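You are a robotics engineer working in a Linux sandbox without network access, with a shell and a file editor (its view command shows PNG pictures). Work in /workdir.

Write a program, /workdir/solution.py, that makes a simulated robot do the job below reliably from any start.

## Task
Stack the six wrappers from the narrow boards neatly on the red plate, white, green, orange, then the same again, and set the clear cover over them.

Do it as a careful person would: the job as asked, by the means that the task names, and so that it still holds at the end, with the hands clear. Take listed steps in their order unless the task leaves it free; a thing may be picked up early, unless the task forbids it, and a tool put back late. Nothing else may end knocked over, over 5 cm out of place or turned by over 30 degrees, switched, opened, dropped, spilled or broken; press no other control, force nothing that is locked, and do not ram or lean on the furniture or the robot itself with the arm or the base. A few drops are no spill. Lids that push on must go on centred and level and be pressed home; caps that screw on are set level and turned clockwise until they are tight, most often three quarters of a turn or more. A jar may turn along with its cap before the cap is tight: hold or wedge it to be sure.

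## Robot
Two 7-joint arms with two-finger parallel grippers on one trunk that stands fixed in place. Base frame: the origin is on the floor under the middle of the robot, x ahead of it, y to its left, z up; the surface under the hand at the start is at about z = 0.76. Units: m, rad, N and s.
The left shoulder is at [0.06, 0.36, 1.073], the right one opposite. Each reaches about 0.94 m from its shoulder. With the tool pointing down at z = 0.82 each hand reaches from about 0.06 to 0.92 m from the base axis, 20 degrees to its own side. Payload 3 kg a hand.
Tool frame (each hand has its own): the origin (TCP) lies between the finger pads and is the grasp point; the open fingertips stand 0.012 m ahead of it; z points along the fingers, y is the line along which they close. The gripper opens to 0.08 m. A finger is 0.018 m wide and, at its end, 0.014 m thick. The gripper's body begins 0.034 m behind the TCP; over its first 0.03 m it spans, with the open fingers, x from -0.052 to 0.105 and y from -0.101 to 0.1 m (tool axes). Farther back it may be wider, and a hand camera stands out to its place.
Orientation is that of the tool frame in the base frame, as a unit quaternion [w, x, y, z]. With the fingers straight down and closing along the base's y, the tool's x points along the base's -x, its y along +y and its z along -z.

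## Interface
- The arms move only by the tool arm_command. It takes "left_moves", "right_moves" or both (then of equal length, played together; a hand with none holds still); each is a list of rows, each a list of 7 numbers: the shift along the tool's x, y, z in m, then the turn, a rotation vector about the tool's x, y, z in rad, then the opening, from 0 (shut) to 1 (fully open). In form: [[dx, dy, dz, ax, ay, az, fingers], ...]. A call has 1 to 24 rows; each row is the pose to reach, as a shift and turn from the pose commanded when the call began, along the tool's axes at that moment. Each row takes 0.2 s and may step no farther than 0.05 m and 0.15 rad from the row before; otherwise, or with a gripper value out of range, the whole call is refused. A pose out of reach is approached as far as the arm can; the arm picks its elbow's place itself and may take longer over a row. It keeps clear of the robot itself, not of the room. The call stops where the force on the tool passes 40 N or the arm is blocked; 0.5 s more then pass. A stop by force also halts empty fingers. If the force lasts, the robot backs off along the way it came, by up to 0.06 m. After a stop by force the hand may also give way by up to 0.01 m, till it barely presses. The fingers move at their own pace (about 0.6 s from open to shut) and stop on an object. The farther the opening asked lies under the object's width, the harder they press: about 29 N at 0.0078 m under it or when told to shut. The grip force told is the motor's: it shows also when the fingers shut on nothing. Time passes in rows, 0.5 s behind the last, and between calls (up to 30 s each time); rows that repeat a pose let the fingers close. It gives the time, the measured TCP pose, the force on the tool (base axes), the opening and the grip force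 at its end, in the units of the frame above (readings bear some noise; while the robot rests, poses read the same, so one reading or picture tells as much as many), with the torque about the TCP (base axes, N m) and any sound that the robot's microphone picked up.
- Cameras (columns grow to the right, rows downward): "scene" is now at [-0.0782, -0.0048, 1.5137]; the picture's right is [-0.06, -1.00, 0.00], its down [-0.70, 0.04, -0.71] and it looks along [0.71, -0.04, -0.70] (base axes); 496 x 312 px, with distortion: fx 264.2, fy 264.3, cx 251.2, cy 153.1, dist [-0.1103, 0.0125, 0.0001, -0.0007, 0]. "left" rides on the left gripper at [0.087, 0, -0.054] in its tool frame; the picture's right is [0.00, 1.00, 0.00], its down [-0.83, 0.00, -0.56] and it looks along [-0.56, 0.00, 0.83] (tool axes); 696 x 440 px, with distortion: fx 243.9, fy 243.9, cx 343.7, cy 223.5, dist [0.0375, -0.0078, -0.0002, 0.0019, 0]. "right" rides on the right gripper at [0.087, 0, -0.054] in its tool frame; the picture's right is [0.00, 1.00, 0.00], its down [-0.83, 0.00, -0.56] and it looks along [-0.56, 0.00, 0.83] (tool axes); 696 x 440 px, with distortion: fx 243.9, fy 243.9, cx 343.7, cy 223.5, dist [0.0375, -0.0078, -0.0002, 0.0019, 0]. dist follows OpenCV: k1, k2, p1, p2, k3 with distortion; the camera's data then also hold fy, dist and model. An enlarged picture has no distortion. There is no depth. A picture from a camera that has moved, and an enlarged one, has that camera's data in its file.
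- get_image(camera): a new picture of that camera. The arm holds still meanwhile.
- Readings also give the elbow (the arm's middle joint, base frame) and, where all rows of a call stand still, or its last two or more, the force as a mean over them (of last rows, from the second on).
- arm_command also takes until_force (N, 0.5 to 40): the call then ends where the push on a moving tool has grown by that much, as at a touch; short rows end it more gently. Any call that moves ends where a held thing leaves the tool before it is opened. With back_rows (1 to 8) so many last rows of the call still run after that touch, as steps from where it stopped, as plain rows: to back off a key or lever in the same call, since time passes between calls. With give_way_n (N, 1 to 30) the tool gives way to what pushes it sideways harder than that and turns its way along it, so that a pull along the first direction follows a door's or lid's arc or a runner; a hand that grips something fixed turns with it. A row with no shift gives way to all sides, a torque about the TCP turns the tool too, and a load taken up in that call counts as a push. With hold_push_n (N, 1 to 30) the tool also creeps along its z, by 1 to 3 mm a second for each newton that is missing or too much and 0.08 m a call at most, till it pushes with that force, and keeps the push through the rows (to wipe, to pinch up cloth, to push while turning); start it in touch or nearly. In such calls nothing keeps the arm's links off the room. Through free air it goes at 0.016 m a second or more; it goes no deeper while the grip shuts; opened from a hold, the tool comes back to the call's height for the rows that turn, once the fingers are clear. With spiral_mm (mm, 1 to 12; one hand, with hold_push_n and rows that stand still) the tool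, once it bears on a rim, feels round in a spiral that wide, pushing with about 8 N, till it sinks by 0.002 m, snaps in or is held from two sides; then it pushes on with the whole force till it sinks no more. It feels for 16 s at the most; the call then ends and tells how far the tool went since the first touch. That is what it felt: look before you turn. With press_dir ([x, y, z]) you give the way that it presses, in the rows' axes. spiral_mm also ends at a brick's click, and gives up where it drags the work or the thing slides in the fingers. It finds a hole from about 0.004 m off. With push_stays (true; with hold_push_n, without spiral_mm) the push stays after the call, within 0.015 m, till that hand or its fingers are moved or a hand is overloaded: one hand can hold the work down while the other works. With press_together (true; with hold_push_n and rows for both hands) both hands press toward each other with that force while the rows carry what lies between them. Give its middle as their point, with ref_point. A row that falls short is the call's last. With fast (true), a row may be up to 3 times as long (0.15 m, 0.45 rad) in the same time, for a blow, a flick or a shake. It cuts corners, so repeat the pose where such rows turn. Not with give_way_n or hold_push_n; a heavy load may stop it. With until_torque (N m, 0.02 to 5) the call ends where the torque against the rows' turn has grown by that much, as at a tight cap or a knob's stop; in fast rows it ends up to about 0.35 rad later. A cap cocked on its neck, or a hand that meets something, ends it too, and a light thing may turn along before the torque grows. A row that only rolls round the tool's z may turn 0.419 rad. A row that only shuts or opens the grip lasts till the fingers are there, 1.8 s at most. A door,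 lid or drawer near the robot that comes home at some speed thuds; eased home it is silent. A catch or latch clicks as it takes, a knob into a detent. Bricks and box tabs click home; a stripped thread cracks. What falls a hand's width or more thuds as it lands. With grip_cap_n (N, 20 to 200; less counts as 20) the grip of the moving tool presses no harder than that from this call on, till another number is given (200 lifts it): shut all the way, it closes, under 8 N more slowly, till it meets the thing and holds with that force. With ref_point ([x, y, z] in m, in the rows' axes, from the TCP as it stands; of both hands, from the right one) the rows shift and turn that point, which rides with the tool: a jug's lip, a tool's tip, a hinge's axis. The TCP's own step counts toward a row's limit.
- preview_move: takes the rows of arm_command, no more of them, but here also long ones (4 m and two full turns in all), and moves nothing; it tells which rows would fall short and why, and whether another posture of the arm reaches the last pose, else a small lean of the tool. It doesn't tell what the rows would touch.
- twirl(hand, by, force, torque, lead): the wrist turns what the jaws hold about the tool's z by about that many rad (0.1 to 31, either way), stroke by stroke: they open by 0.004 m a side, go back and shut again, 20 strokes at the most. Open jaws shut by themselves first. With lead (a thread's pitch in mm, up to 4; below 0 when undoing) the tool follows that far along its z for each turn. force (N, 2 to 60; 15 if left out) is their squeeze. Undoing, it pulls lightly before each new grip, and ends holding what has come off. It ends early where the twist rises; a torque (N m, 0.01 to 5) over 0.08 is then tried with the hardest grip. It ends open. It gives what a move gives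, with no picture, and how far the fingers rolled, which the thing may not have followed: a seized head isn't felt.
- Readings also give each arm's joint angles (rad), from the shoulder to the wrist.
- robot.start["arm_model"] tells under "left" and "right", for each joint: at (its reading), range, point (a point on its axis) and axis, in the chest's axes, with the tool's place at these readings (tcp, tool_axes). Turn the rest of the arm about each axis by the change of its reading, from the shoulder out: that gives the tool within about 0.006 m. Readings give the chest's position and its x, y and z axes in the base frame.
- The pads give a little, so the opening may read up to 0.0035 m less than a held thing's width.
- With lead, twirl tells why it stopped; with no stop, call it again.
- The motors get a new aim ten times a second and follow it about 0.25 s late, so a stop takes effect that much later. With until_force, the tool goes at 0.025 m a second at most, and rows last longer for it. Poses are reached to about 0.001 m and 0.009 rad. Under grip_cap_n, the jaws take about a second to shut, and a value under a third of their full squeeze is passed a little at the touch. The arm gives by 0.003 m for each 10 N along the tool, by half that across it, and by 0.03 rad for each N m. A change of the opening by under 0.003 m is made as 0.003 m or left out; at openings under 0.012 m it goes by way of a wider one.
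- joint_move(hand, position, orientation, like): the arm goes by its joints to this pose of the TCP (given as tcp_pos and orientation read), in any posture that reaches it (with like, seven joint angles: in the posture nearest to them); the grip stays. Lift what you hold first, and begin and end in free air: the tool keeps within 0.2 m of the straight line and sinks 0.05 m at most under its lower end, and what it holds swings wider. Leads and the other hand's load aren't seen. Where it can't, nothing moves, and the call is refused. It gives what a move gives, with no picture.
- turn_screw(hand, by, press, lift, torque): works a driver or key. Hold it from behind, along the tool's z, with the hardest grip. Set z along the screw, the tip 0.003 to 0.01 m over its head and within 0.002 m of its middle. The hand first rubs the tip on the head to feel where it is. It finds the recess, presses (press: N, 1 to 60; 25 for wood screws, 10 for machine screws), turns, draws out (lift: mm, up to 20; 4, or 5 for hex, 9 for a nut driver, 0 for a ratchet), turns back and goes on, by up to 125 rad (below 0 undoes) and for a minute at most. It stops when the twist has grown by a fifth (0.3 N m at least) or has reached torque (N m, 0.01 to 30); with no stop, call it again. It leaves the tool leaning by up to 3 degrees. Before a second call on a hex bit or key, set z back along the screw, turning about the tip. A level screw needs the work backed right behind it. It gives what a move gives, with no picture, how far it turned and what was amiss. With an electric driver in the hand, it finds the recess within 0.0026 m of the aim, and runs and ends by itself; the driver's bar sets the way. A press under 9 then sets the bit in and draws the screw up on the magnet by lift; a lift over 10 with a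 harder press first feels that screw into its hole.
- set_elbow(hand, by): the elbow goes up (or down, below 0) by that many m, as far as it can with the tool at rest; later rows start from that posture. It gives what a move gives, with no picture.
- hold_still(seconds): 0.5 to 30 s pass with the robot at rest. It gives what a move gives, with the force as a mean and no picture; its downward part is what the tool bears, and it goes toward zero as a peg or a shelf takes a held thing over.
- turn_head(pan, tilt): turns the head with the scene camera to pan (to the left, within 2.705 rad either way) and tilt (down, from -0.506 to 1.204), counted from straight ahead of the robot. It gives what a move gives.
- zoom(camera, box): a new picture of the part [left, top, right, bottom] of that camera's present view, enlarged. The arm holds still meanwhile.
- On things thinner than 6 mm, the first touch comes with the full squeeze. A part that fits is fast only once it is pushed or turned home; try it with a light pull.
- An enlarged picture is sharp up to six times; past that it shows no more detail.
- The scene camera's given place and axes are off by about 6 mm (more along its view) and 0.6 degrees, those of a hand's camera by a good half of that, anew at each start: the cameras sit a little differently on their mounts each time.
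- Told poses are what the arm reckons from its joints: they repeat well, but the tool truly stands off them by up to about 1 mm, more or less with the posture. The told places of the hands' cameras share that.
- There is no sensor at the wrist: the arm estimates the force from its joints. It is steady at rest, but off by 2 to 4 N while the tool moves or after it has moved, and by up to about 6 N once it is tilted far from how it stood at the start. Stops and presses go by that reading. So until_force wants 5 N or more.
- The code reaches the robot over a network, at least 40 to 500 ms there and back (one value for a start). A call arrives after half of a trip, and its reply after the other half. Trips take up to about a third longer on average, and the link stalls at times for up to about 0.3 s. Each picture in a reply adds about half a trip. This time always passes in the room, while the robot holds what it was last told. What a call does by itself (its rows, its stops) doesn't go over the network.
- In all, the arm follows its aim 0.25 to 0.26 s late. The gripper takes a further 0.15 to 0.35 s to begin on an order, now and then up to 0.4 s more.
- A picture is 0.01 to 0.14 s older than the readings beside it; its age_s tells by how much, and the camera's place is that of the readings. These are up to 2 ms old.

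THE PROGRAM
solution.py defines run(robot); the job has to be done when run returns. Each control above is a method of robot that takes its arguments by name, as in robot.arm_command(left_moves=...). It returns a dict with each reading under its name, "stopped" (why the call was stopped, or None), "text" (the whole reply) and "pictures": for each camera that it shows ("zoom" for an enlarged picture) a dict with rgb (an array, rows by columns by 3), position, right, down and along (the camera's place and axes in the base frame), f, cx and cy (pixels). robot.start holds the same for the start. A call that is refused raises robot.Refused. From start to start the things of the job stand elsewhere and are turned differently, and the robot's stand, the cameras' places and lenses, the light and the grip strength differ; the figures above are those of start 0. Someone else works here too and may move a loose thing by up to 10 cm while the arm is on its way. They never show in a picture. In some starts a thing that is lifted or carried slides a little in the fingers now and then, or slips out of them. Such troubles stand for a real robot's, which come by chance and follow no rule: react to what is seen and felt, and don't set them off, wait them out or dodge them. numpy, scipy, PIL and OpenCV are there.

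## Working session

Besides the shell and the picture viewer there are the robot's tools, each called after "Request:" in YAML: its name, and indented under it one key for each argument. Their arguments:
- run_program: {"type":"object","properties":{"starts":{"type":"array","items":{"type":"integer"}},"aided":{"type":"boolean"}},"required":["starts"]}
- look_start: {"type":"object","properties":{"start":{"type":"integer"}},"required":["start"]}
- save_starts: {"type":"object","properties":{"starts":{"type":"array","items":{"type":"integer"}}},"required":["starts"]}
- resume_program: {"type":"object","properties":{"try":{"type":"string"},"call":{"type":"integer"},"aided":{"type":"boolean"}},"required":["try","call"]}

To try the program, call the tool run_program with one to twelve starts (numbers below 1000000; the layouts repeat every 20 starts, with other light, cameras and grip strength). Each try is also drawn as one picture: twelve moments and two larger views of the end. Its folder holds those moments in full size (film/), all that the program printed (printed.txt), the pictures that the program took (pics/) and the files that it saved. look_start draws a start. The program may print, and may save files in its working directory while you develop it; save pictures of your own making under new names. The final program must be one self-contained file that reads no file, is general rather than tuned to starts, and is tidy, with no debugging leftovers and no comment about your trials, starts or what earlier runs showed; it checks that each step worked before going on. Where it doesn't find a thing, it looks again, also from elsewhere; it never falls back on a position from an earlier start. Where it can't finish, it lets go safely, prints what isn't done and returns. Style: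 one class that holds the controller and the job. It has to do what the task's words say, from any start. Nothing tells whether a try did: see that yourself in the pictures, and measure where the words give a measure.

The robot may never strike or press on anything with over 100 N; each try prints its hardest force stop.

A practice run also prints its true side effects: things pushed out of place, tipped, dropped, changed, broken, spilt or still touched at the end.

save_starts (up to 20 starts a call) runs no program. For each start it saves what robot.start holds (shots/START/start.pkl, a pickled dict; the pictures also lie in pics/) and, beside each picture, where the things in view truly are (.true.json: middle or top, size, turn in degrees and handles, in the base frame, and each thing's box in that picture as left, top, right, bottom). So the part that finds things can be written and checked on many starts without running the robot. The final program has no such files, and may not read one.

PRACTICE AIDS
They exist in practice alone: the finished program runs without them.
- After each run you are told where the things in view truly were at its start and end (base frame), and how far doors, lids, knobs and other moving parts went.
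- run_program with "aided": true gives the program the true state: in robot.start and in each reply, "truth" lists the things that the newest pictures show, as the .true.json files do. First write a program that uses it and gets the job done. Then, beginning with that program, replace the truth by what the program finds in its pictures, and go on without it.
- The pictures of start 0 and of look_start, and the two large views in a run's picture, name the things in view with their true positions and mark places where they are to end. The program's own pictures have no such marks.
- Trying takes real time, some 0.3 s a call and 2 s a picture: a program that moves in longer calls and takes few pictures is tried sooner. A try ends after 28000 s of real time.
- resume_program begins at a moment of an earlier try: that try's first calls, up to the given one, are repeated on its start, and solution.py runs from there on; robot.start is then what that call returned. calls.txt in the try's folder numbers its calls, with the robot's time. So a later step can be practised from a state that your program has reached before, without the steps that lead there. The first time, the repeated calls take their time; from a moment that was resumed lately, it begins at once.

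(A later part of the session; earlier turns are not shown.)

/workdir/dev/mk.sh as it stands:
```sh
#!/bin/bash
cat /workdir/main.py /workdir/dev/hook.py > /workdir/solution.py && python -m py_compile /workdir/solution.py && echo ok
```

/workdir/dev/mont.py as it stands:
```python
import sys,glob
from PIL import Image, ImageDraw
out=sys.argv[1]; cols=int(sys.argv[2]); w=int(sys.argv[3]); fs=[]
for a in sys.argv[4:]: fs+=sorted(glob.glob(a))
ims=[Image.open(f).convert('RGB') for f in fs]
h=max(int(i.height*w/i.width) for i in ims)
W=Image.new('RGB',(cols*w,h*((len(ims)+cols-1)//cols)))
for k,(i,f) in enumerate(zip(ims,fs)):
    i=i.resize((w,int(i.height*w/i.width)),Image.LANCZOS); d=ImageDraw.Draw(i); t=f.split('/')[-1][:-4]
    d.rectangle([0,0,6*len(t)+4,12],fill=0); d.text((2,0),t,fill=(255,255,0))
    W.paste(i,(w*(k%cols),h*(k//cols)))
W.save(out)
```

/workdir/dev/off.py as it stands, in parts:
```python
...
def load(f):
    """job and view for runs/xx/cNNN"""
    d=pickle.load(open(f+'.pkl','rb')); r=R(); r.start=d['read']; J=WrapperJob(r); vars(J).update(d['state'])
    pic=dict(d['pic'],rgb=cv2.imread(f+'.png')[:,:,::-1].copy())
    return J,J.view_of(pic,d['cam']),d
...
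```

```bash
cd /workdir && P=runs/030_start123/pics; ls $P | grep png | tail -8; python dev/mont.py /tmp/a.png 3 560 $P/107_left.png $P/111_left.png $P/119_left.png $P/122_left.png $P/126_left.png $P/129_left.png $P/154_left.png $P/157_left.png $P/159_left.png; P=runs/030_start316/pics;  python dev/mont.py /tmp/b.png 3 560 $P/076_right.png $P/079_right.png $P/082_right.png $P/091_left.png $P/099_left.png $P/101_left.png $P/104_left.png $P/106_left.png $P/127_left.png
```

```text
143_left.png
147_left.png
150_left.png
154_left.png
157_left.png
159_left.png
161_left.png
163_left.png
```

View /tmp/a.png

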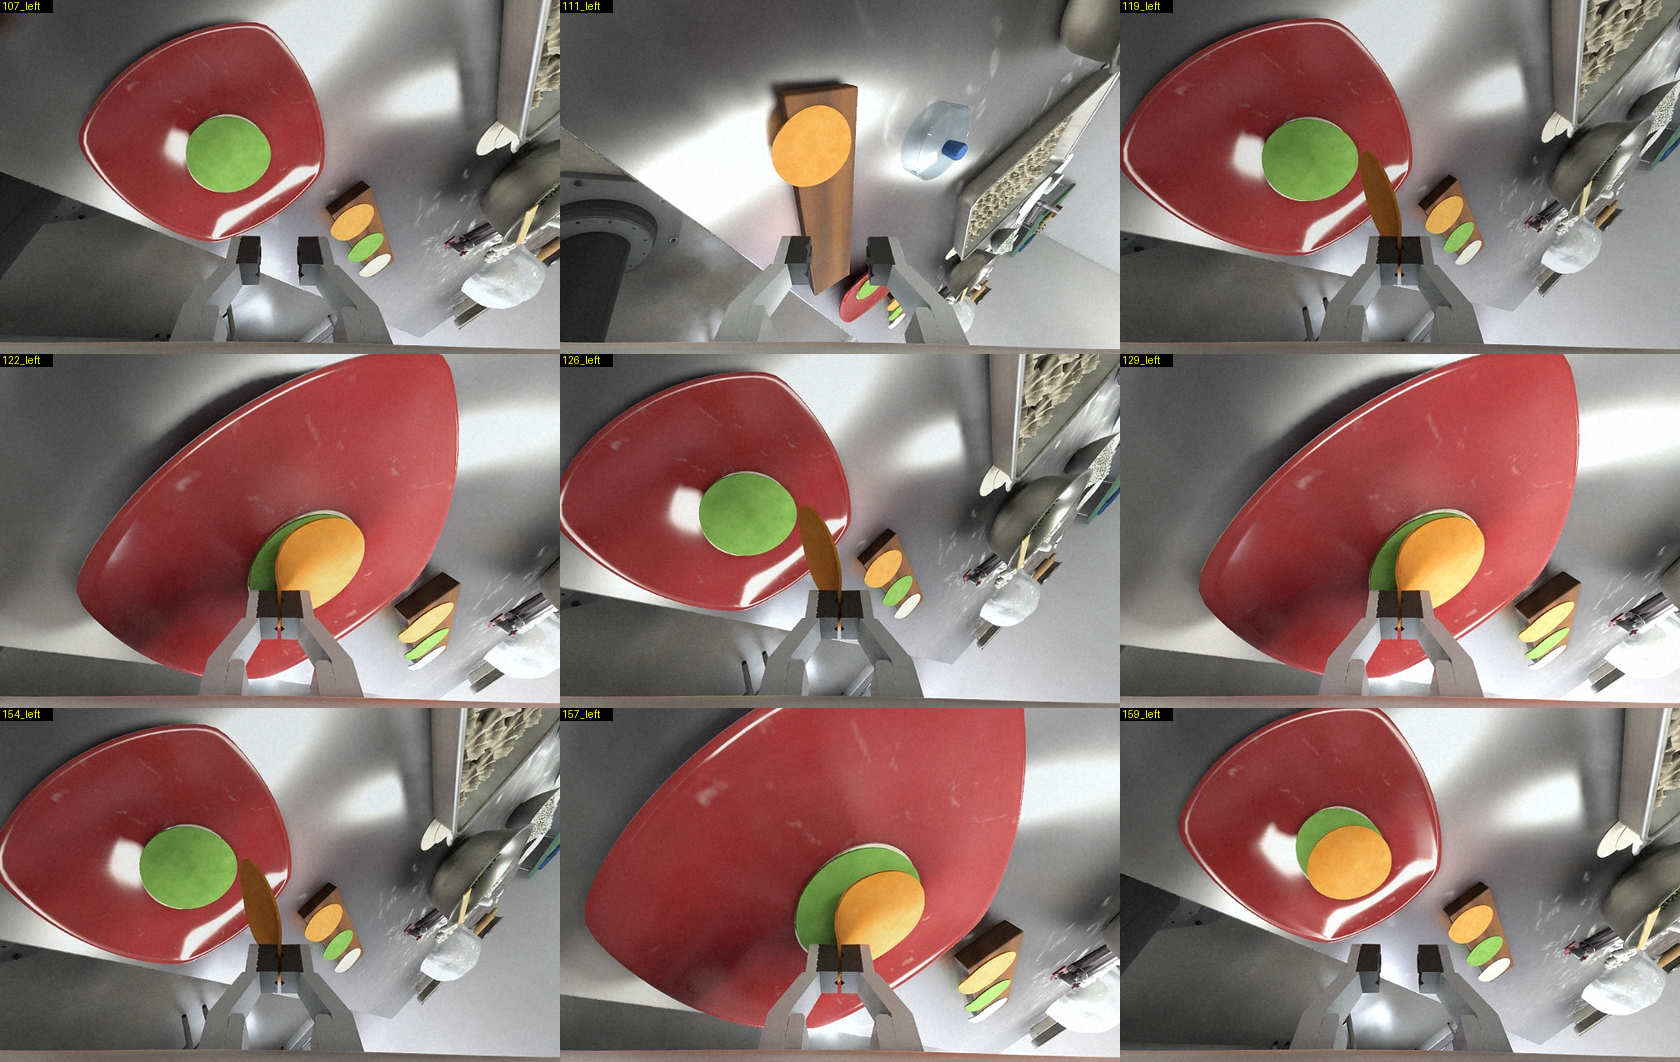

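View /tmp/b.png

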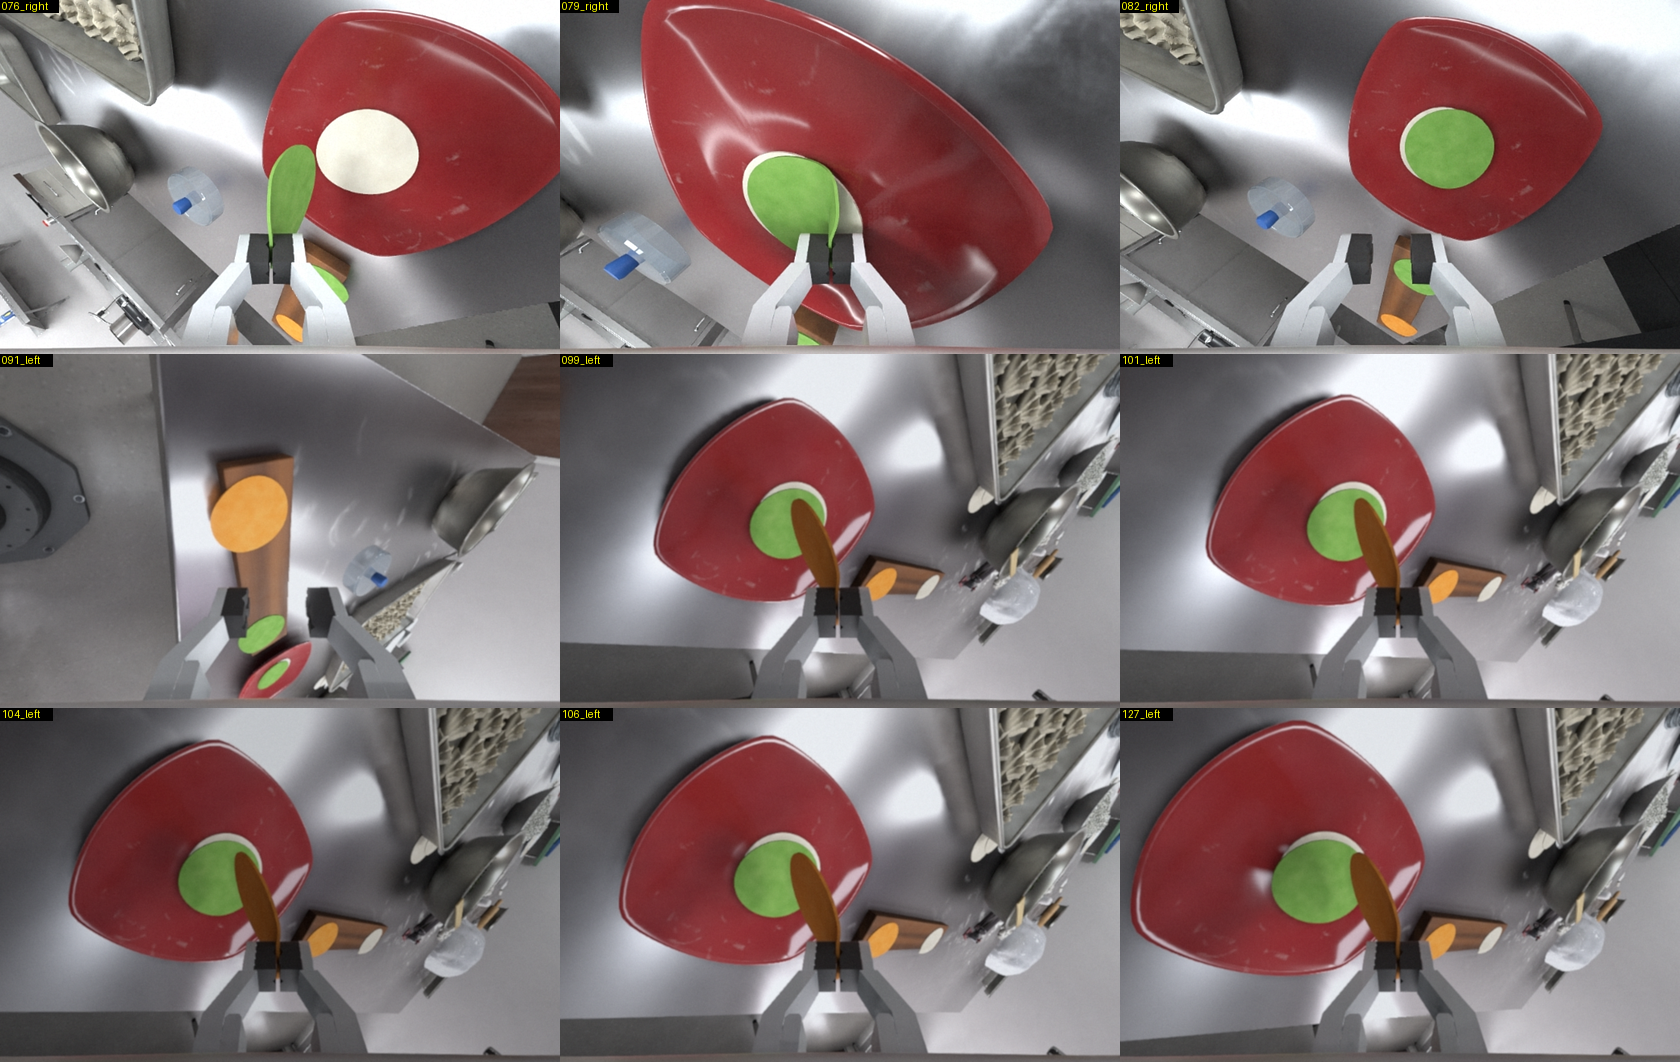

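```bash
cd /workdir && cp solution.py dev/clean_v1.py && dev/mk.sh
```

```text
ok
```

Request:
run_program:
  starts: [123,316]
  aided: true

```text
start 123: the program ran to its end; ended at 386 s after 192 calls; force stops 0; side effects: none; picture: runs/031_start123/film.png
truly, at the start (base frame, m): white wrapper middle [0.644, 0.205, 0.78], its own corners [[0.662, 0.169, 0.781], [0.679, 0.223, 0.781], [0.626, 0.24, 0.78], [0.607, 0.186, 0.78]], 100% lying open; white wrapper middle [0.702, -0.533, 0.78], its own corners [[0.727, -0.564, 0.781], [0.732, -0.508, 0.781], [0.676, -0.502, 0.78], [0.671, -0.558, 0.78]], 100% lying open; green wrapper middle [0.612, 0.105, 0.78], its own corners [[0.63, 0.069, 0.781], [0.646, 0.123, 0.781], [0.593, 0.141, 0.78], [0.576, 0.087, 0.78]], 100% lying open; green wrapper middle [0.712, -0.428, 0.78], its own corners [[0.737, -0.459, 0.781], [0.743, -0.403, 0.781], [0.687, -0.398, 0.78], [0.68, -0.455, 0.78]], 100% lying open; orange wrapper middle [0.676, 0.305, 0.78], its own corners [[0.694, 0.269, 0.781], [0.712, 0.323, 0.781], [0.658, 0.339, 0.78], [0.64, 0.286, 0.78]], 100% lying open; orange wrapper middle [0.722, -0.324, 0.78], its own corners [[0.747, -0.355, 0.781], [0.752, -0.299, 0.781], [0.696, -0.292, 0.78], [0.691, -0.349, 0.78]], 100% lying open; clear cover middle [0.855, 0.2, 0.788], turned 113.0 degrees; red plate middle [0.671, -0.101, 0.77], turned 79.0 degrees; narrow board middle [0.656, 0.201, 0.77], turned -108.0 degrees; narrow board middle [0.725, -0.43, 0.77], turned -96.0 degrees
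truly, at the end (base frame, m): white wrapper middle [0.672, -0.102, 0.769], its own corners [[0.677, -0.142, 0.769], [0.711, -0.097, 0.769], [0.667, -0.063, 0.769], [0.631, -0.107, 0.769]], 100% lying open; white wrapper middle [0.674, -0.105, 0.773], its own corners [[0.71, -0.124, 0.773], [0.692, -0.07, 0.773], [0.638, -0.088, 0.773], [0.656, -0.141, 0.773]], 100% lying open; green wrapper middle [0.672, -0.105, 0.774], its own corners [[0.708, -0.121, 0.774], [0.689, -0.068, 0.774], [0.637, -0.089, 0.774], [0.656, -0.143, 0.774]], 100% lying open; orange wrapper middle [0.672, -0.105, 0.776], its own corners [[0.678, -0.144, 0.776], [0.712, -0.099, 0.776], [0.667, -0.067, 0.776], [0.632, -0.111, 0.776]], 100% lying open; clear cover middle [0.672, -0.106, 0.797], turned 87.0 degrees; red plate middle [0.671, -0.101, 0.77], turned 79.0 degrees; narrow board middle [0.725, -0.43, 0.77], turned -96.0 degrees
truly, parts that move: second roller swivel turns from 0 (shut) to 360 (open) degrees: 0 at the start, 0 to 0 on the way, 0 at the end

start 316: the program ran to its end; ended at 202 s after 121 calls; force stops 0; side effects: none; picture: runs/031_start316/film.png
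truly, at the start (base frame, m): white wrapper middle [0.492, 0.142, 0.78], its own corners [[0.525, 0.121, 0.781], [0.513, 0.175, 0.781], [0.459, 0.163, 0.78], [0.47, 0.107, 0.78]], 100% lying open; white wrapper middle [0.649, -0.573, 0.78], its own corners [[0.685, -0.591, 0.781], [0.667, -0.538, 0.781], [0.614, -0.555, 0.78], [0.631, -0.608, 0.78]], 100% lying open; green wrapper middle [0.515, 0.039, 0.78], its own corners [[0.549, 0.018, 0.781], [0.535, 0.072, 0.781], [0.48, 0.062, 0.78], [0.493, 0.006, 0.78]], 100% lying open; green wrapper middle [0.616, -0.473, 0.78], its own corners [[0.651, -0.491, 0.781], [0.635, -0.437, 0.781], [0.582, -0.455, 0.78], [0.598, -0.51, 0.78]], 100% lying open; orange wrapper middle [0.469, 0.244, 0.78], its own corners [[0.503, 0.223, 0.781], [0.491, 0.278, 0.781], [0.436, 0.265, 0.78], [0.447, 0.21, 0.78]], 100% lying open; orange wrapper middle [0.584, -0.373, 0.78], its own corners [[0.62, -0.391, 0.781], [0.602, -0.338, 0.781], [0.547, -0.355, 0.78], [0.566, -0.409, 0.78]], 100% lying open; clear cover middle [0.771, 0.089, 0.788], turned -109.0 degrees; red plate middle [0.583, -0.152, 0.77], turned -1.0 degrees; narrow board middle [0.505, 0.145, 0.77], turned -78.0 degrees; dumpling middle [0.856, -0.133, 0.772]; dumpling middle [0.872, -0.201, 0.774]; dumpling middle [0.892, -0.123, 0.772]; dumpling middle [0.879, -0.272, 0.774]; dumpling middle [0.906, -0.193, 0.774]; dumpling middle [0.928, -0.127, 0.773]; dumpling middle [0.916, -0.263, 0.772]
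truly, at the end (base frame, m): white wrapper middle [0.584, -0.15, 0.769], its own corners [[0.584, -0.189, 0.769], [0.624, -0.149, 0.769], [0.583, -0.11, 0.769], [0.543, -0.15, 0.769]], 100% lying open; white wrapper middle [0.649, -0.573, 0.78], its own corners [[0.685, -0.591, 0.781], [0.667, -0.538, 0.781], [0.614, -0.555, 0.78], [0.631, -0.608, 0.78]], 100% lying open; green wrapper middle [0.515, 0.039, 0.78], its own corners [[0.549, 0.018, 0.781], [0.535, 0.072, 0.781], [0.48, 0.062, 0.78], [0.493, 0.006, 0.78]], 100% lying open; green wrapper middle [0.58, -0.152, 0.77], its own corners [[0.616, -0.167, 0.77], [0.595, -0.115, 0.77], [0.543, -0.137, 0.77], [0.564, -0.19, 0.77]], 100% lying open; orange wrapper middle [0.471, 0.244, 0.781], its own corners [[0.504, 0.221, 0.781], [0.493, 0.277, 0.781], [0.439, 0.265, 0.781], [0.448, 0.21, 0.78]], 100% lying open; orange wrapper middle [0.584, -0.373, 0.78], its own corners [[0.62, -0.391, 0.781], [0.602, -0.338, 0.781], [0.547, -0.355, 0.78], [0.566, -0.409, 0.78]], 100% lying open; clear cover middle [0.771, 0.089, 0.788], turned -109.0 degrees; red plate middle [0.583, -0.152, 0.77], turned -1.0 degrees; narrow board middle [0.629, -0.469, 0.77], turned -72.0 degrees; filling paddle middle [0.859, -0.736, 0.851], turned 96.0 degrees; finished dumpling wrapper middle [0.876, -0.484, 0.761], its own corners [[0.905, -0.514, 0.761], [0.903, -0.457, 0.761], [0.845, -0.454, 0.761], [0.847, -0.513, 0.761]], 100% lying open; second roller swivel middle [0.773, -0.875, 0.781], turned to 0.0 degrees (shut 0.0, open 360.0); finished dumpling wrapper middle [0.917, -0.505, 0.761], its own corners [[0.944, -0.534, 0.761], [0.944, -0.472, 0.761], [0.886, -0.479, 0.762], [0.886, -0.533, 0.761]], 100% lying open; dumpling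 middle [0.891, -0.408, 0.774]
truly, parts that move: second roller swivel turns from 0 (shut) to 360 (open) degrees: 0 at the start, 0 to 0 on the way, 0 at the end
```

```bash
cd /workdir && cut -c1-220 runs/031_start123/log.txt | grep -v "^$" | head -120
```

```text
[  2     5]    swing l [0.58, 0.58, 1.02] 3.9s [-1.7, 1.0, 1.6, 2.0, -1.0, 1.4, -0.9]
[  5    13]    swing r [0.58, -0.58, 1.02] 5.1s [-1.7, 1.0, 1.6, 2.0, -1.0, 1.4, -1.0]
[ 11    22]    swing l [0.55, 0.13, 1.05] 3.6s [-1.0, 0.6, 1.6, 2.1, -0.6, 1.2, 0.9]
[ 15    30]    swing l [0.58, 0.58, 1.02] 3.7s [-1.7, 1.0, 1.6, 2.0, -1.0, 1.4, -1.0]
[ 18    36]    swing r [0.57, -0.18, 1.05] 3.5s [-1.1, 0.6, 1.6, 2.1, -0.6, 1.2, 0.8]
[ 20    38] survey [('w', 'err [-0.7 -4.8  0.7]'), ('w', 'err [-1.5 -6.7  0.7]'), ('o', 'err [-1.9 -5.5  0.7]'), ('o', 'err [-0.4 -7.1  0.7]'), ('g', 'err [-2.4  4.   0.7]'), ('g', 'err [-5.9 -3.8  0.7]')] plate err [-2.
[ 22    43]    swing r [0.58, -0.58, 1.02] 3.5s [-1.7, 1.0, 1.6, 2.0, -1.0, 1.4, -1.0]
[ 25    50]    swing l [0.66, 0.2, 0.98] 3.4s [-0.8, 0.7, 1.3, 1.8, -0.8, 1.2, 0.8]
[ 33    64] calib left True [-2.2  0.5 -1.1  0.7  0.5 -3.3]
[ 35    68]    swing l [0.58, 0.58, 1.02] 2.2s [-1.7, 1.0, 1.6, 2.0, -1.0, 1.4, -1.0]
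[ 38    74]    swing r [0.72, -0.44, 0.98] 3.3s [-1.0, 0.8, 1.2, 1.6, -0.8, 1.2, 0.7]
[ 46    89] calib right True [ 3.8  1.7 -0.7 -2.4  6.2 -0.9]
[ 48    93]    swing r [0.58, -0.58, 1.02] 2.3s [-1.7, 1.0, 1.6, 2.0, -1.0, 1.4, -0.9]
[ 51    98]    swing l [0.6, 0.21, 0.98] 2.4s [-1.3, 0.6, 1.4, 2.4, -1.4, 0.4, -0.7]
[ 53   101] hover white left err [-1.5  1.1  0.7] r 40.6 over 16.6 head -18 slant 0.00 sup 60
[ 57   112] taken gap 1.8
[ 59   115] bed [672.  -99.8 768. ] plate err [1.  1.2 9. ] gap 1.8
[ 62   122] held al -5.6 sd 0.4 sup 67 aim [0. 0. 0.] plate [-1.4  1.5  0. ]
[ 65   128] bed [ 671.9 -100.1  768. ] plate err [0.9 0.9 9. ] gap 1.8
[ 68   134] held al -2.6 sd 0.3 sup 65 aim [ 2.1 -1.9  0. ] plate [-1.2  1.7  0. ]
[ 70   138] laid al -0.1 sd -0.5 r 39.5 sup 76
[ 70   138]    true stack w[ 1. -1.] bed [0.9 0.9]
[ 72   142]    swing l [0.57, 0.12, 0.98] 2.4s [-1.1, 0.5, 1.4, 2.4, -1.4, 0.5, -0.4]
[ 74   144] hover green left err [-1.   1.3  0.7] r 39.3 over 14.3 head -18 slant 0.00 sup 54
[ 78   156] taken gap 1.8
[ 80   158] bed [ 671.8 -101.3  769.4] plate err [0.7 0.7 9. ] gap 1.8
[ 83   164] held al -5.4 sd -1.1 sup 61 aim [0. 0. 0.] plate [-1.2  2.1  0. ]
[ 86   171] bed [ 672.  -101.4  769.4] plate err [0.9 0.9 9. ] gap 1.8
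[ 89   177] held al -2.2 sd -0.7 sup 59 aim [ 2.5 -1.   0. ] plate [-1.   1.8  0. ]
[ 91   180] laid al 1.2 sd 0.6 r 38.9 sup 82
[ 91   180]    true stack w[ 1. -1.] g[ 2. -3.] bed [ 1.  -0.4]
[ 93   186]    swing l [0.58, 0.58, 1.02] 3.5s [-1.7, 0.7, 1.5, 2.0, -0.8, 1.2, -1.1]
[ 96   192]    swing r [0.68, -0.33, 0.98] 2.2s [-1.3, 0.8, 1.4, 2.2, -1.5, 0.7, -0.4]
[ 98   194] hover orange right err [-1.   1.8  0.7] r 42.2 over 20.2 head -6 slant 0.00 sup 64
[102   205] taken gap 1.6
[104   208] bed [ 672.9 -101.6  770.8] plate err [-0.1  0.8  9. ] gap 1.6
[107   214] held al -2.5 sd -1.0 sup 65 aim [0. 0. 0.] plate [-1.   0.4  0. ]
[109   218] laid al -2.4 sd -1.1 r 41.0 sup 73
[109   218]    true stack w[ 1. -1.] g[ 2. -3.] o[ 1. -3.] bed [ 1.9 -0.6]
[111   222]    swing r [0.66, -0.54, 0.98] 2.4s [-1.6, 0.9, 1.4, 2.2, -1.4, 0.6, -0.9]
[113   225] hover white right err [0.6 1.6 0.7] r 40.3 over 16.3 head -5 slant 0.00 sup 63
[117   236] taken gap 1.9
[119   240] bed [ 671.9 -101.9  772.2] plate err [0.1 0.9 9. ] gap 1.9
[122   246] held al 0.0 sd -3.6 sup 65 aim [0. 0. 0.] plate [-1.2  0.2  0. ]
[124   250] laid al 1.2 sd -3.5 r 39.7 sup 74
[124   250]    true stack w[ 1. -1.] g[ 2. -3.] o[ 1. -4.] w[ 3. -4.] bed [ 0.9 -0.9]
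[126   255]    swing r [0.67, -0.43, 0.98] 2.9s [-1.5, 0.8, 1.4, 2.2, -1.5, 0.6, -0.6]
[128   258] hover green right err [-0.2  1.3  0.7] r 39.6 over 15.6 head -5 slant 0.00 sup 56
[132   269] taken gap 1.9
[134   273] bed [ 673.  -102.3  773.6] plate err [-0.2  1.1  9. ] gap 1.8
[137   279] held al -3.3 sd -0.8 sup 65 aim [0. 0. 0.] plate [-0.8 -0.1  0. ]
[139   282] laid al -1.5 sd -1.5 r 39.1 sup 75
[139   282]    true stack w[ 1. -1.] g[ 1. -3.] o[ 1. -4.] w[ 3. -4.] g[ 1. -4.] bed [ 2.  -1.3]
[141   287]    swing r [0.58, -0.58, 1.02] 3.3s [-1.7, 0.8, 1.6, 2.0, -0.9, 1.3, -1.0]
[144   294]    swing l [0.64, 0.31, 0.98] 2.1s [-1.4, 0.7, 1.4, 2.3, -1.3, 0.4, -1.0]
[146   296] hover orange left err [0.  0.9 0.7] r 40.1 over 14.1 head -18 slant 0.00 sup 67
[150   307] taken gap 1.9
[152   311] bed [ 672.2 -104.   775. ] plate err [1.2 1.5 9. ] gap 1.8
[155   317] held none aim [0. 0. 0.] plate [-1.7  0.9  0. ]
[158   323] bed [ 672. -104.  775.] plate err [1.2 1.6 9. ] gap 1.8
[161   330] held al -3.1 sd 1.9 sup 28 aim [0. 0. 0.] plate [-1.4  0.8  0. ]
[163   333] laid al -0.6 sd 0.1 r 40.1 sup 85
[163   333]    true stack w[ 1. -1.] g[ 2. -3.] o[ 1. -4.] w[ 3. -4.] g[ 1. -4.] o[ 1. -4.] bed [ 1. -3.]
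[166   339]    swing l [0.8, 0.2, 0.98] 3.0s [-0.7, 1.0, 1.1, 1.6, -1.3, 0.7, -2.4]
[168   341] knob spot err [-3. -1. 28.] measured err [-0.6  1.3 31.7] [854.4 201.3 819.7]
[170   344] knob spot err [-5.  1. 28.] measured err [-0.6  1.7 29.1] [854.4 201.7 817.1]
[176   355] cover over [671.4 -99.  779. ] True
[179   361]    STOP arm_command stopped in row 9 (left hand): the force on the tool changed by as much as was asked; the commanded pose now lies on the row's line, as far along as the tool got
[179   361]    move short left [ 0.1 -0.3  8.  -1.4 -5.2 -6.9  0. ] [-0.13, 1.22, 0.96, 1.53, -1.61, 0.57, -2.28]
[182   369]    swing l [0.58, 0.58, 1.02] 3.4s [-1.7, 1.0, 1.6, 2.0, -1.0, 1.4, -1.0]
[185   374]    swing r [0.63, -0.12, 0.98] 2.6s [-1.0, 0.8, 1.4, 2.2, -1.5, 0.6, -2.2]
[187   376] knob spot err [-4.2 -2.5 19. ] measured err [-0.7  0.8 21.2] [ 671.3 -105.2  818.2]
[189   379] knob spot err [-4.7 -3.2 19. ] measured err [-1.1  0.4 24. ] [ 670.9 -105.6  821. ]
Done: six wrappers are stacked on the plate under the cover.
[191   384]    swing r [0.58, -0.58, 1.02] 2.7s [-1.7, 1.0, 1.6, 2.0, -1.0, 1.4, -0.9]
[192   386] end
```

```bash
cd /workdir && cut -c1-260 runs/031_start316/log.txt | grep -v "^$" | sed -n 1,75p
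```

```text
[  2     5]    swing l [0.58, 0.58, 1.02] 3.8s [-1.7, 1.0, 1.6, 2.0, -1.0, 1.4, -1.0]
[  5    12]    swing r [0.58, -0.58, 1.02] 4.2s [-1.7, 1.0, 1.6, 2.0, -1.0, 1.4, -1.0]
[ 11    18]    swing l [0.55, 0.13, 1.05] 3.3s [-1.0, 0.6, 1.6, 2.1, -0.6, 1.2, 0.9]
[ 13    20] survey [('w', 'err [ 1.7 10.1  0.7]'), ('o', 'err [2.1 8.8 0.7]'), ('o', 'err [ 1.  11.4  0.7]'), ('g', 'err [ 0.5 -6.7  0.7]'), ('w', 'err [ 1.  -5.6  0.7]'), ('g', 'err [-6.7 -0.7  0.7]')] plate err [ 2.5 11.8  9. ] knob err [-1. 11. 28.]
[ 21    33] calib left True [-2.5  2.1 -1.3 -6.3 14.9 -2.9]
[ 23    37]    swing l [0.58, 0.58, 1.02] 2.5s [-1.7, 0.7, 1.5, 2.0, -0.8, 1.2, -1.1]
[ 32    54] calib right True [ 3.1  2.3  1.1 -6.8 -0.2 -0.6]
[ 35    62]    swing l [0.53, 0.1, 0.98] 2.7s [-0.9, 0.8, 1.7, 2.4, -1.6, 1.2, 0.2]
[ 36    63]    swing l [0.45, 0.14, 0.9] 1.4s [-1.1, 0.8, 1.6, 2.7, -1.8, 1.1, 0.4]
[ 38    65] hover white left err [-2.4 -1.1  0.7] r 42.3 over 18.3 head 12 slant 0.00 sup 59
[ 42    75] taken gap 1.2
[ 44    79] bed [ 581.6 -151.2  768. ] plate err [-1.4  0.8  9. ] gap 1.2
[ 47    84] held al 4.3 sd 0.6 sup 61 aim [0. 0. 0.] plate [-0.8 -2.8  0. ]
[ 50    89] bed [ 581. -151.  768.] plate err [-2.  1.  9.] gap 1.2
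[ 53    94] held al 1.6 sd -0.5 sup 66 aim [-2.5  2.   0. ] plate [-1. -4.  0.]
[ 55    97] laid al -0.4 sd 0.2 r 40.7 sup 76
[ 55    97]    true stack w[0. 1.] bed [-2.  1.]
[ 57   102]    swing l [0.58, 0.58, 1.02] 3.2s [-1.7, 1.0, 1.6, 2.0, -1.0, 1.4, -0.9]
[ 60   107] hover green right err [ 0.2 -0.2  0.7] r 39.6 over 15.6 head 18 slant 0.00 sup 59
[ 64   116] taken gap 1.7
[ 66   120] bed [ 583.5 -150.7  769.4] plate err [1.  0.5 9. ] gap 1.7
[ 69   125] held al -4.3 sd 1.2 sup 65 aim [0. 0. 0.] plate [-1.2  0.2  0. ]
[ 71   127] laid al -3.6 sd 0.2 r 39.3 sup 81
[ 71   127]    true stack w[1. 2.] g[-3.  0.] bed [0.5 1.3]
[ 73   130]    swing r [0.58, -0.58, 1.02] 1.8s [-1.7, 0.9, 1.6, 2.0, -0.9, 1.3, -1.0]
[ 76   135]    swing l [0.58, 0.2, 0.98] 2.1s [-1.3, 0.4, 1.6, 2.4, -1.4, 0.6, -0.0]
[ 77   137]    swing l [0.43, 0.25, 0.9] 1.5s [-1.8, 0.4, 1.9, 2.8, -1.8, 0.6, 0.4]
[ 79   139] hover orange left err [-0.6  0.3  0.7] r 41.1 over 16.1 head 12 slant 0.00 sup 63
[ 83   149] taken gap 1.7
[ 84   152]    TEXT left hand out of reach, approached as far as the arm can: row 15 (row 15: joint 3, 5, 6 at its end (1 is at the shoulder); short by 0.013 m and 0.017 rad)
[ 84   152]    move short left [-14.   41.7   1.1  98.   22.1  40.1   0. ] [-2.24, -0.87, 2.86, 1.19, -2.81, -0.57, 1.44]
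[ 85   152] bed [ 580.1 -152.   770.8] plate err [-1.6  0.4  9. ] gap 1.7
[ 86   153]    TEXT left hand out of reach, approached as far as the arm can: row 1 (row 1: joint 3, 5, 6 at its end (1 is at the shoulder); short by 0.009 m and 0.017 rad)
[ 86   153]    move short left [-24.6  52.4  35.1 100.6  36.5  52.2   0. ] [-2.22, -0.89, 2.83, 1.17, -2.82, -0.57, 1.46]
[ 87   153] held al -12.5 sd -11.7 sup 37 aim [0. 0. 0.] plate [0.6 0.8 0. ]
[ 88   154]    TEXT left hand out of reach, approached as far as the arm can: row 2 (row 2: joint 3, 5, 6 at its end (1 is at the shoulder); short by 0.009 m and 0.017 rad)
[ 88   154]    move short left [-22.4  46.4  11.6  82.9  39.7  44.5   0. ] [-2.22, -0.92, 2.83, 1.14, -2.81, -0.57, 1.45]
[ 89   155]    TEXT left hand out of reach, approached as far as the arm can: row 1 (row 1: joint 3, 5, 6 at its end (1 is at the shoulder); short by 0.016 m and 0.035 rad)
[ 89   155]    move short left [-8.3 31.4 -5.7 82.9 37.1 45.4  0. ] [-2.22, -0.92, 2.83, 1.13, -2.81, -0.58, 1.45]
[ 90   155] bed [ 580.4 -152.1  770.8] plate err [-1.1  0.6  9. ] gap 1.7
[ 91   156]    TEXT left hand out of reach, approached as far as the arm can: row 1 (row 1: joint 3, 5, 6 at its end (1 is at the shoulder); short by 0.012 m and 0.017 rad)
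[ 91   156]    move short left [-21.8  43.6  30.4  77.1  35.1  32.1   0. ] [-2.23, -0.92, 2.84, 1.13, -2.8, -0.57, 1.43]
[ 92   156] held al -6.6 sd -10.6 sup 36 aim [0. 0. 0.] plate [-0.4 -0.   0. ]
[ 93   157]    TEXT left hand out of reach, approached as far as the arm can: row 1 (row 1: joint 3, 5, 6 at its end (1 is at the shoulder); short by 0.006 m and 0.017 rad)
[ 93   157]    move short left [-21.1  42.3  10.3  77.1  35.1  32.1   0. ] [-2.23, -0.93, 2.84, 1.11, -2.8, -0.58, 1.44]
[ 94   158]    TEXT left hand out of reach, approached as far as the arm can: row 1 (row 1: joint 3, 5, 6 at its end (1 is at the shoulder); short by 0.013 m and 0.035 rad)
[ 94   158]    move short left [-7.1 26.5 -7.1 68.6 40.9 29.1  0. ] [-2.22, -0.93, 2.84, 1.12, -2.8, -0.57, 1.43]
[ 95   158] bed [ 582.  -153.9  770.8] plate err [-1.4  0.8  9. ] gap 1.7
[ 96   159]    TEXT left hand out of reach, approached as far as the arm can: row 1 (row 1: joint 3, 5, 6 at its end (1 is at the shoulder); short by 0.008 m and 0.035 rad)
[ 96   159]    move short left [-20.   37.4  28.   67.8  55.8  35.5   0. ] [-2.2, -0.95, 2.81, 1.08, -2.8, -0.57, 1.45]
[ 97   159] held al 0.6 sd -13.0 sup 30 aim [0. 0. 0.] plate [-0.1 -0.1  0. ]
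[ 98   160]    TEXT left hand out of reach, approached as far as the arm can: row 2 (row 2: joint 3, 5, 6 at its end (1 is at the shoulder); short by 0.009 m and 0.017 rad)
[ 98   160]    move short left [-18.2  32.7   5.6  54.6  50.3  19.9   0. ] [-2.22, -0.97, 2.83, 1.05, -2.79, -0.57, 1.43]
[ 99   161]    TEXT left hand out of reach, approached as far as the arm can: row 1 (row 1: joint 3, 5, 6 at its end (1 is at the shoulder); short by 0.011 m and 0.035 rad)
[ 99   161]    move short left [ -3.9  18.8 -11.3  54.6  50.3  19.9   0. ] [-2.22, -0.97, 2.83, 1.05, -2.79, -0.57, 1.43]
[100   161] bed [ 581.2 -153.5  770.8] plate err [-1.8  0.7  9. ] gap 1.7
[101   162]    TEXT left hand out of reach, approached as far as the arm can: row 1 (row 1: joint 3, 5, 6 at its end (1 is at the shoulder); short by 0.013 m and 0.017 rad)
[101   162]    move short left [-17.6  31.3  24.5  55.1  50.5  20.1   0. ] [-2.22, -0.98, 2.82, 1.05, -2.79, -0.58, 1.43]
[102   162] held al -4.0 sd -4.0 sup 24 aim [0. 0. 0.] plate [ 0.1 -0.2  0. ]
[103   163]    TEXT left hand out of reach, approached as far as the arm can: row 1 (row 1: joint 3, 5, 6 at its end (1 is at the shoulder); short by 0.007 m and 0.017 rad)
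[103   163]    move short left [-16.9  31.1   3.4  57.   52.5  21.5   0. ] [-2.22, -0.98, 2.82, 1.04, -2.79, -0.58, 1.43]
[104   164]    TEXT left hand out of reach, approached as far as the arm can: row 1 (row 1: joint 3, 5, 6 at its end (1 is at the shoulder); short by 0.01 m and 0.035 rad)
[104   164]    move short left [ -2.7  16.7 -11.9  48.5  48.3  15.8   0. ] [-2.22, -0.98, 2.83, 1.04, -2.78, -0.58, 1.42]
[105   164] bed [ 580.8 -153.4  770.8] plate err [-1.8  0.7  9. ] gap 1.7
[106   165]    TEXT left hand out of reach, approached as far as the arm can: row 1 (row 1: joint 3, 5, 6 at its end (1 is at the shoulder); short by 0.009 m and 0.035 rad)
[106   165]    move short left [-14.8  26.3  21.8  47.7  64.5  14.1   0. ] [-2.21, -1.0, 2.81, 1.03, -2.78, -0.57, 1.43]
[107   165] held none aim [0. 0. 0.] plate [ 0.4 -0.6  0. ]
[108   166]    TEXT left hand out of reach, approached as far as the arm can: row 1 (row 1: joint 3, 5, 6 at its end (1 is at the shoulder); short by 0.007 m and 0.017 rad)
[108   166]    move short left [-14.9  26.2   1.8  47.7  64.5  14.1   0. ] [-2.21, -1.0, 2.81, 1.03, -2.78, -0.57, 1.43]
[109   167]    TEXT left hand out of reach, approached as far as the arm can: row 1 (row 1: joint 3, 5, 6 at its end (1 is at the shoulder); short by 0.01 m and 0.035 rad)
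[109   167]    move short left [ -0.7  12.1 -15.2  47.7  64.5  14.1   0. ] [-2.21, -1.0, 2.81, 1.03, -2.78, -0.57, 1.43]
[110   167] bed [ 581.2 -153.4  770.8] plate err [-1.4  0.2  9. ] gap 1.7
[111   168]    TEXT left hand out of reach, approached as far as the arm can: row 1 (row 1: joint 3, 5, 6 at its end (1 is at the shoulder); short by 0.012 m and 0.017 rad)
[111   168]    move short left [-15.3  26.2  21.8  47.4  64.4  13.9   0. ] [-2.21, -1.0, 2.81, 1.03, -2.78, -0.57, 1.43]
[112   168] held al -0.7 sd -1.7 sup 20 aim [0. 0. 0.] plate [ 0.  -0.1  0. ]
```

```bash
cd /workdir && cat > dev/jstat.py <<'EOF'
import glob,pickle,re,sys,numpy as np
np.set_printoptions(precision=2,suppress=True,linewidth=200)
st=pickle.load(open('shots/0/start.pkl','rb'))
R=np.array([j['range'] for j in st['arm_model']['left']['joints']]) if 'joints' in st['arm_model']['left'] else None
print(R.T if R is not None else st['arm_model']['left'].keys())
rows=[]
for d in sorted(sum([glob.glob('runs/'+p) for p in sys.argv[1:]],[])):
    try: L=open(d+'/log.txt').read().split('\n')
    except: continue
    for l in L:
        m=re.match(r'\[ *(\d+) +\d+\] (held|hover|bed|cover over)',l)
        if not m: continue
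        try: p=pickle.load(open(f'{d}/c{int(m[1]):03d}.pkl','rb'))
        except: continue
        h=p['cam']; q=np.array(p['read'][h+'_joint angles'])
        rows.append((d[5:],int(m[1]),m[2],h,q,np.min(np.minimum(q-R[:,0],R[:,1]-q)),np.argmin(np.minimum(q-R[:,0],R[:,1]-q))+1,p['read'][h+'_tcp_pos']))
print(len(rows))
seen=set()
for r in sorted(rows,key=lambda r:r[4][1]):
    if (r[0],r[2]) in seen: continue
    seen.add((r[0],r[2])); print(*r[:5],'%.2f'%r[5],r[6],np.array(r[7]))
    if len(seen)>28: break
print('by margin'); seen=set()
for r in sorted(rows,key=lambda r:r[5]):
    if (r[0],r[2]) in seen: continue
    seen.add((r[0],r[2])); print(*r[:5],'%.2f'%r[5],r[6],np.array(r[7]))
    if len(seen)>20: break
EOF
python dev/jstat.py '021_*' '022_*' '029_*' '031_*'
```

```text
dict_keys(['at', 'range', 'point', 'axis', 'slides', 'tcp', 'tool_axes'])Traceback (most recent call last):
  File "/workdir/dev/jstat.py", line 16, in <module>
    rows.append((d[5:],int(m[1]),m[2],h,q,np.min(np.minimum(q-R[:,0],R[:,1]-q)),np.argmin(np.minimum(q-R[:,0],R[:,1]-q))+1,p['read'][h+'_tcp_pos']))
                                                              ~^^^^^
TypeError: 'NoneType' object is not subscriptable
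```

```bash
cd /workdir && cat dev/off.py; cat dev/exp_cover.py; cat dev/exp_cfg.py | head -40
```

```text
import sys,pickle,cv2,numpy as np
sys.path[:0]=['/workdir','/workdir/dev']
import main
from main import *
class R: pass
def load(f):
    """job and view for runs/xx/cNNN"""
    d=pickle.load(open(f+'.pkl','rb')); r=R(); r.start=d['read']; J=WrapperJob(r); vars(J).update(d['state'])
    pic=dict(d['pic'],rgb=cv2.imread(f+'.png')[:,:,::-1].copy())
    return J,J.view_of(pic,d['cam']),d
def topimg(J,v,centre,half=0.07,cell=0.0004):
    t=np.arange(half,-half,-cell); P=centre+np.stack(np.broadcast_arrays(t[:,None],t,0.0),-1)
    im=cv2.remap(v.picture['rgb'],J.project(v,P),None,cv2.INTER_LINEAR)[:,:,::-1].copy()
    px=lambda p:(int(round((half-(p[1]-centre[1]))/cell)),int(round((half-(p[0]-centre[0]))/cell)))
    return im,px
# resume with state: runs cover_stack (or rest of the job)
import os
exec(open('/workdir/dev/exp_cfg.py').read())
def run(robot):
    out=sys.stdout; sys.stdout=open('log.txt','w')
    try:
        j=Dev(Proxy(robot)); JOB[0]=j
        d=pickle.load(open(STATE,'rb')); vars(j).update({k:v for k,v in d['state'].items() if k!='e'})
        j.pose={h:j.measured(h) for h in SIDE}
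        Dev.work=SCRIPT
        j.run(); log('end')
    except Exception:
        traceback.print_exc(file=sys.stdout)
    finally:
        sys.stdout.flush(); sys.stdout=out
STATE='/workdir/runs/022_start27/c037.pkl'
def SCRIPT(j):
    for k,(col,spot) in enumerate((('white',(0.44,0.1)),('green',(0.44,-0.02)),('orange',(0.68,0.0)),('white',(0.49,-0.35)),('green',(0.55,-0.2)))):
        hand=j.take_wrapper(col); p=j.pose[hand].copy(); p[:2]=spot
        j.move(hand,p,ease=True); j.set_fingers(hand,0.03); j.move(hand,*[j.pose[hand]]*6)
        r=j.robot.get_image(camera=hand)
        for t in r['truth']:
            if t['name']==col+' wrapper' and j.apart(t['centre'],spot)<0.1: log('DROP',{k:v for k,v in t.items() if k!='box'})
```

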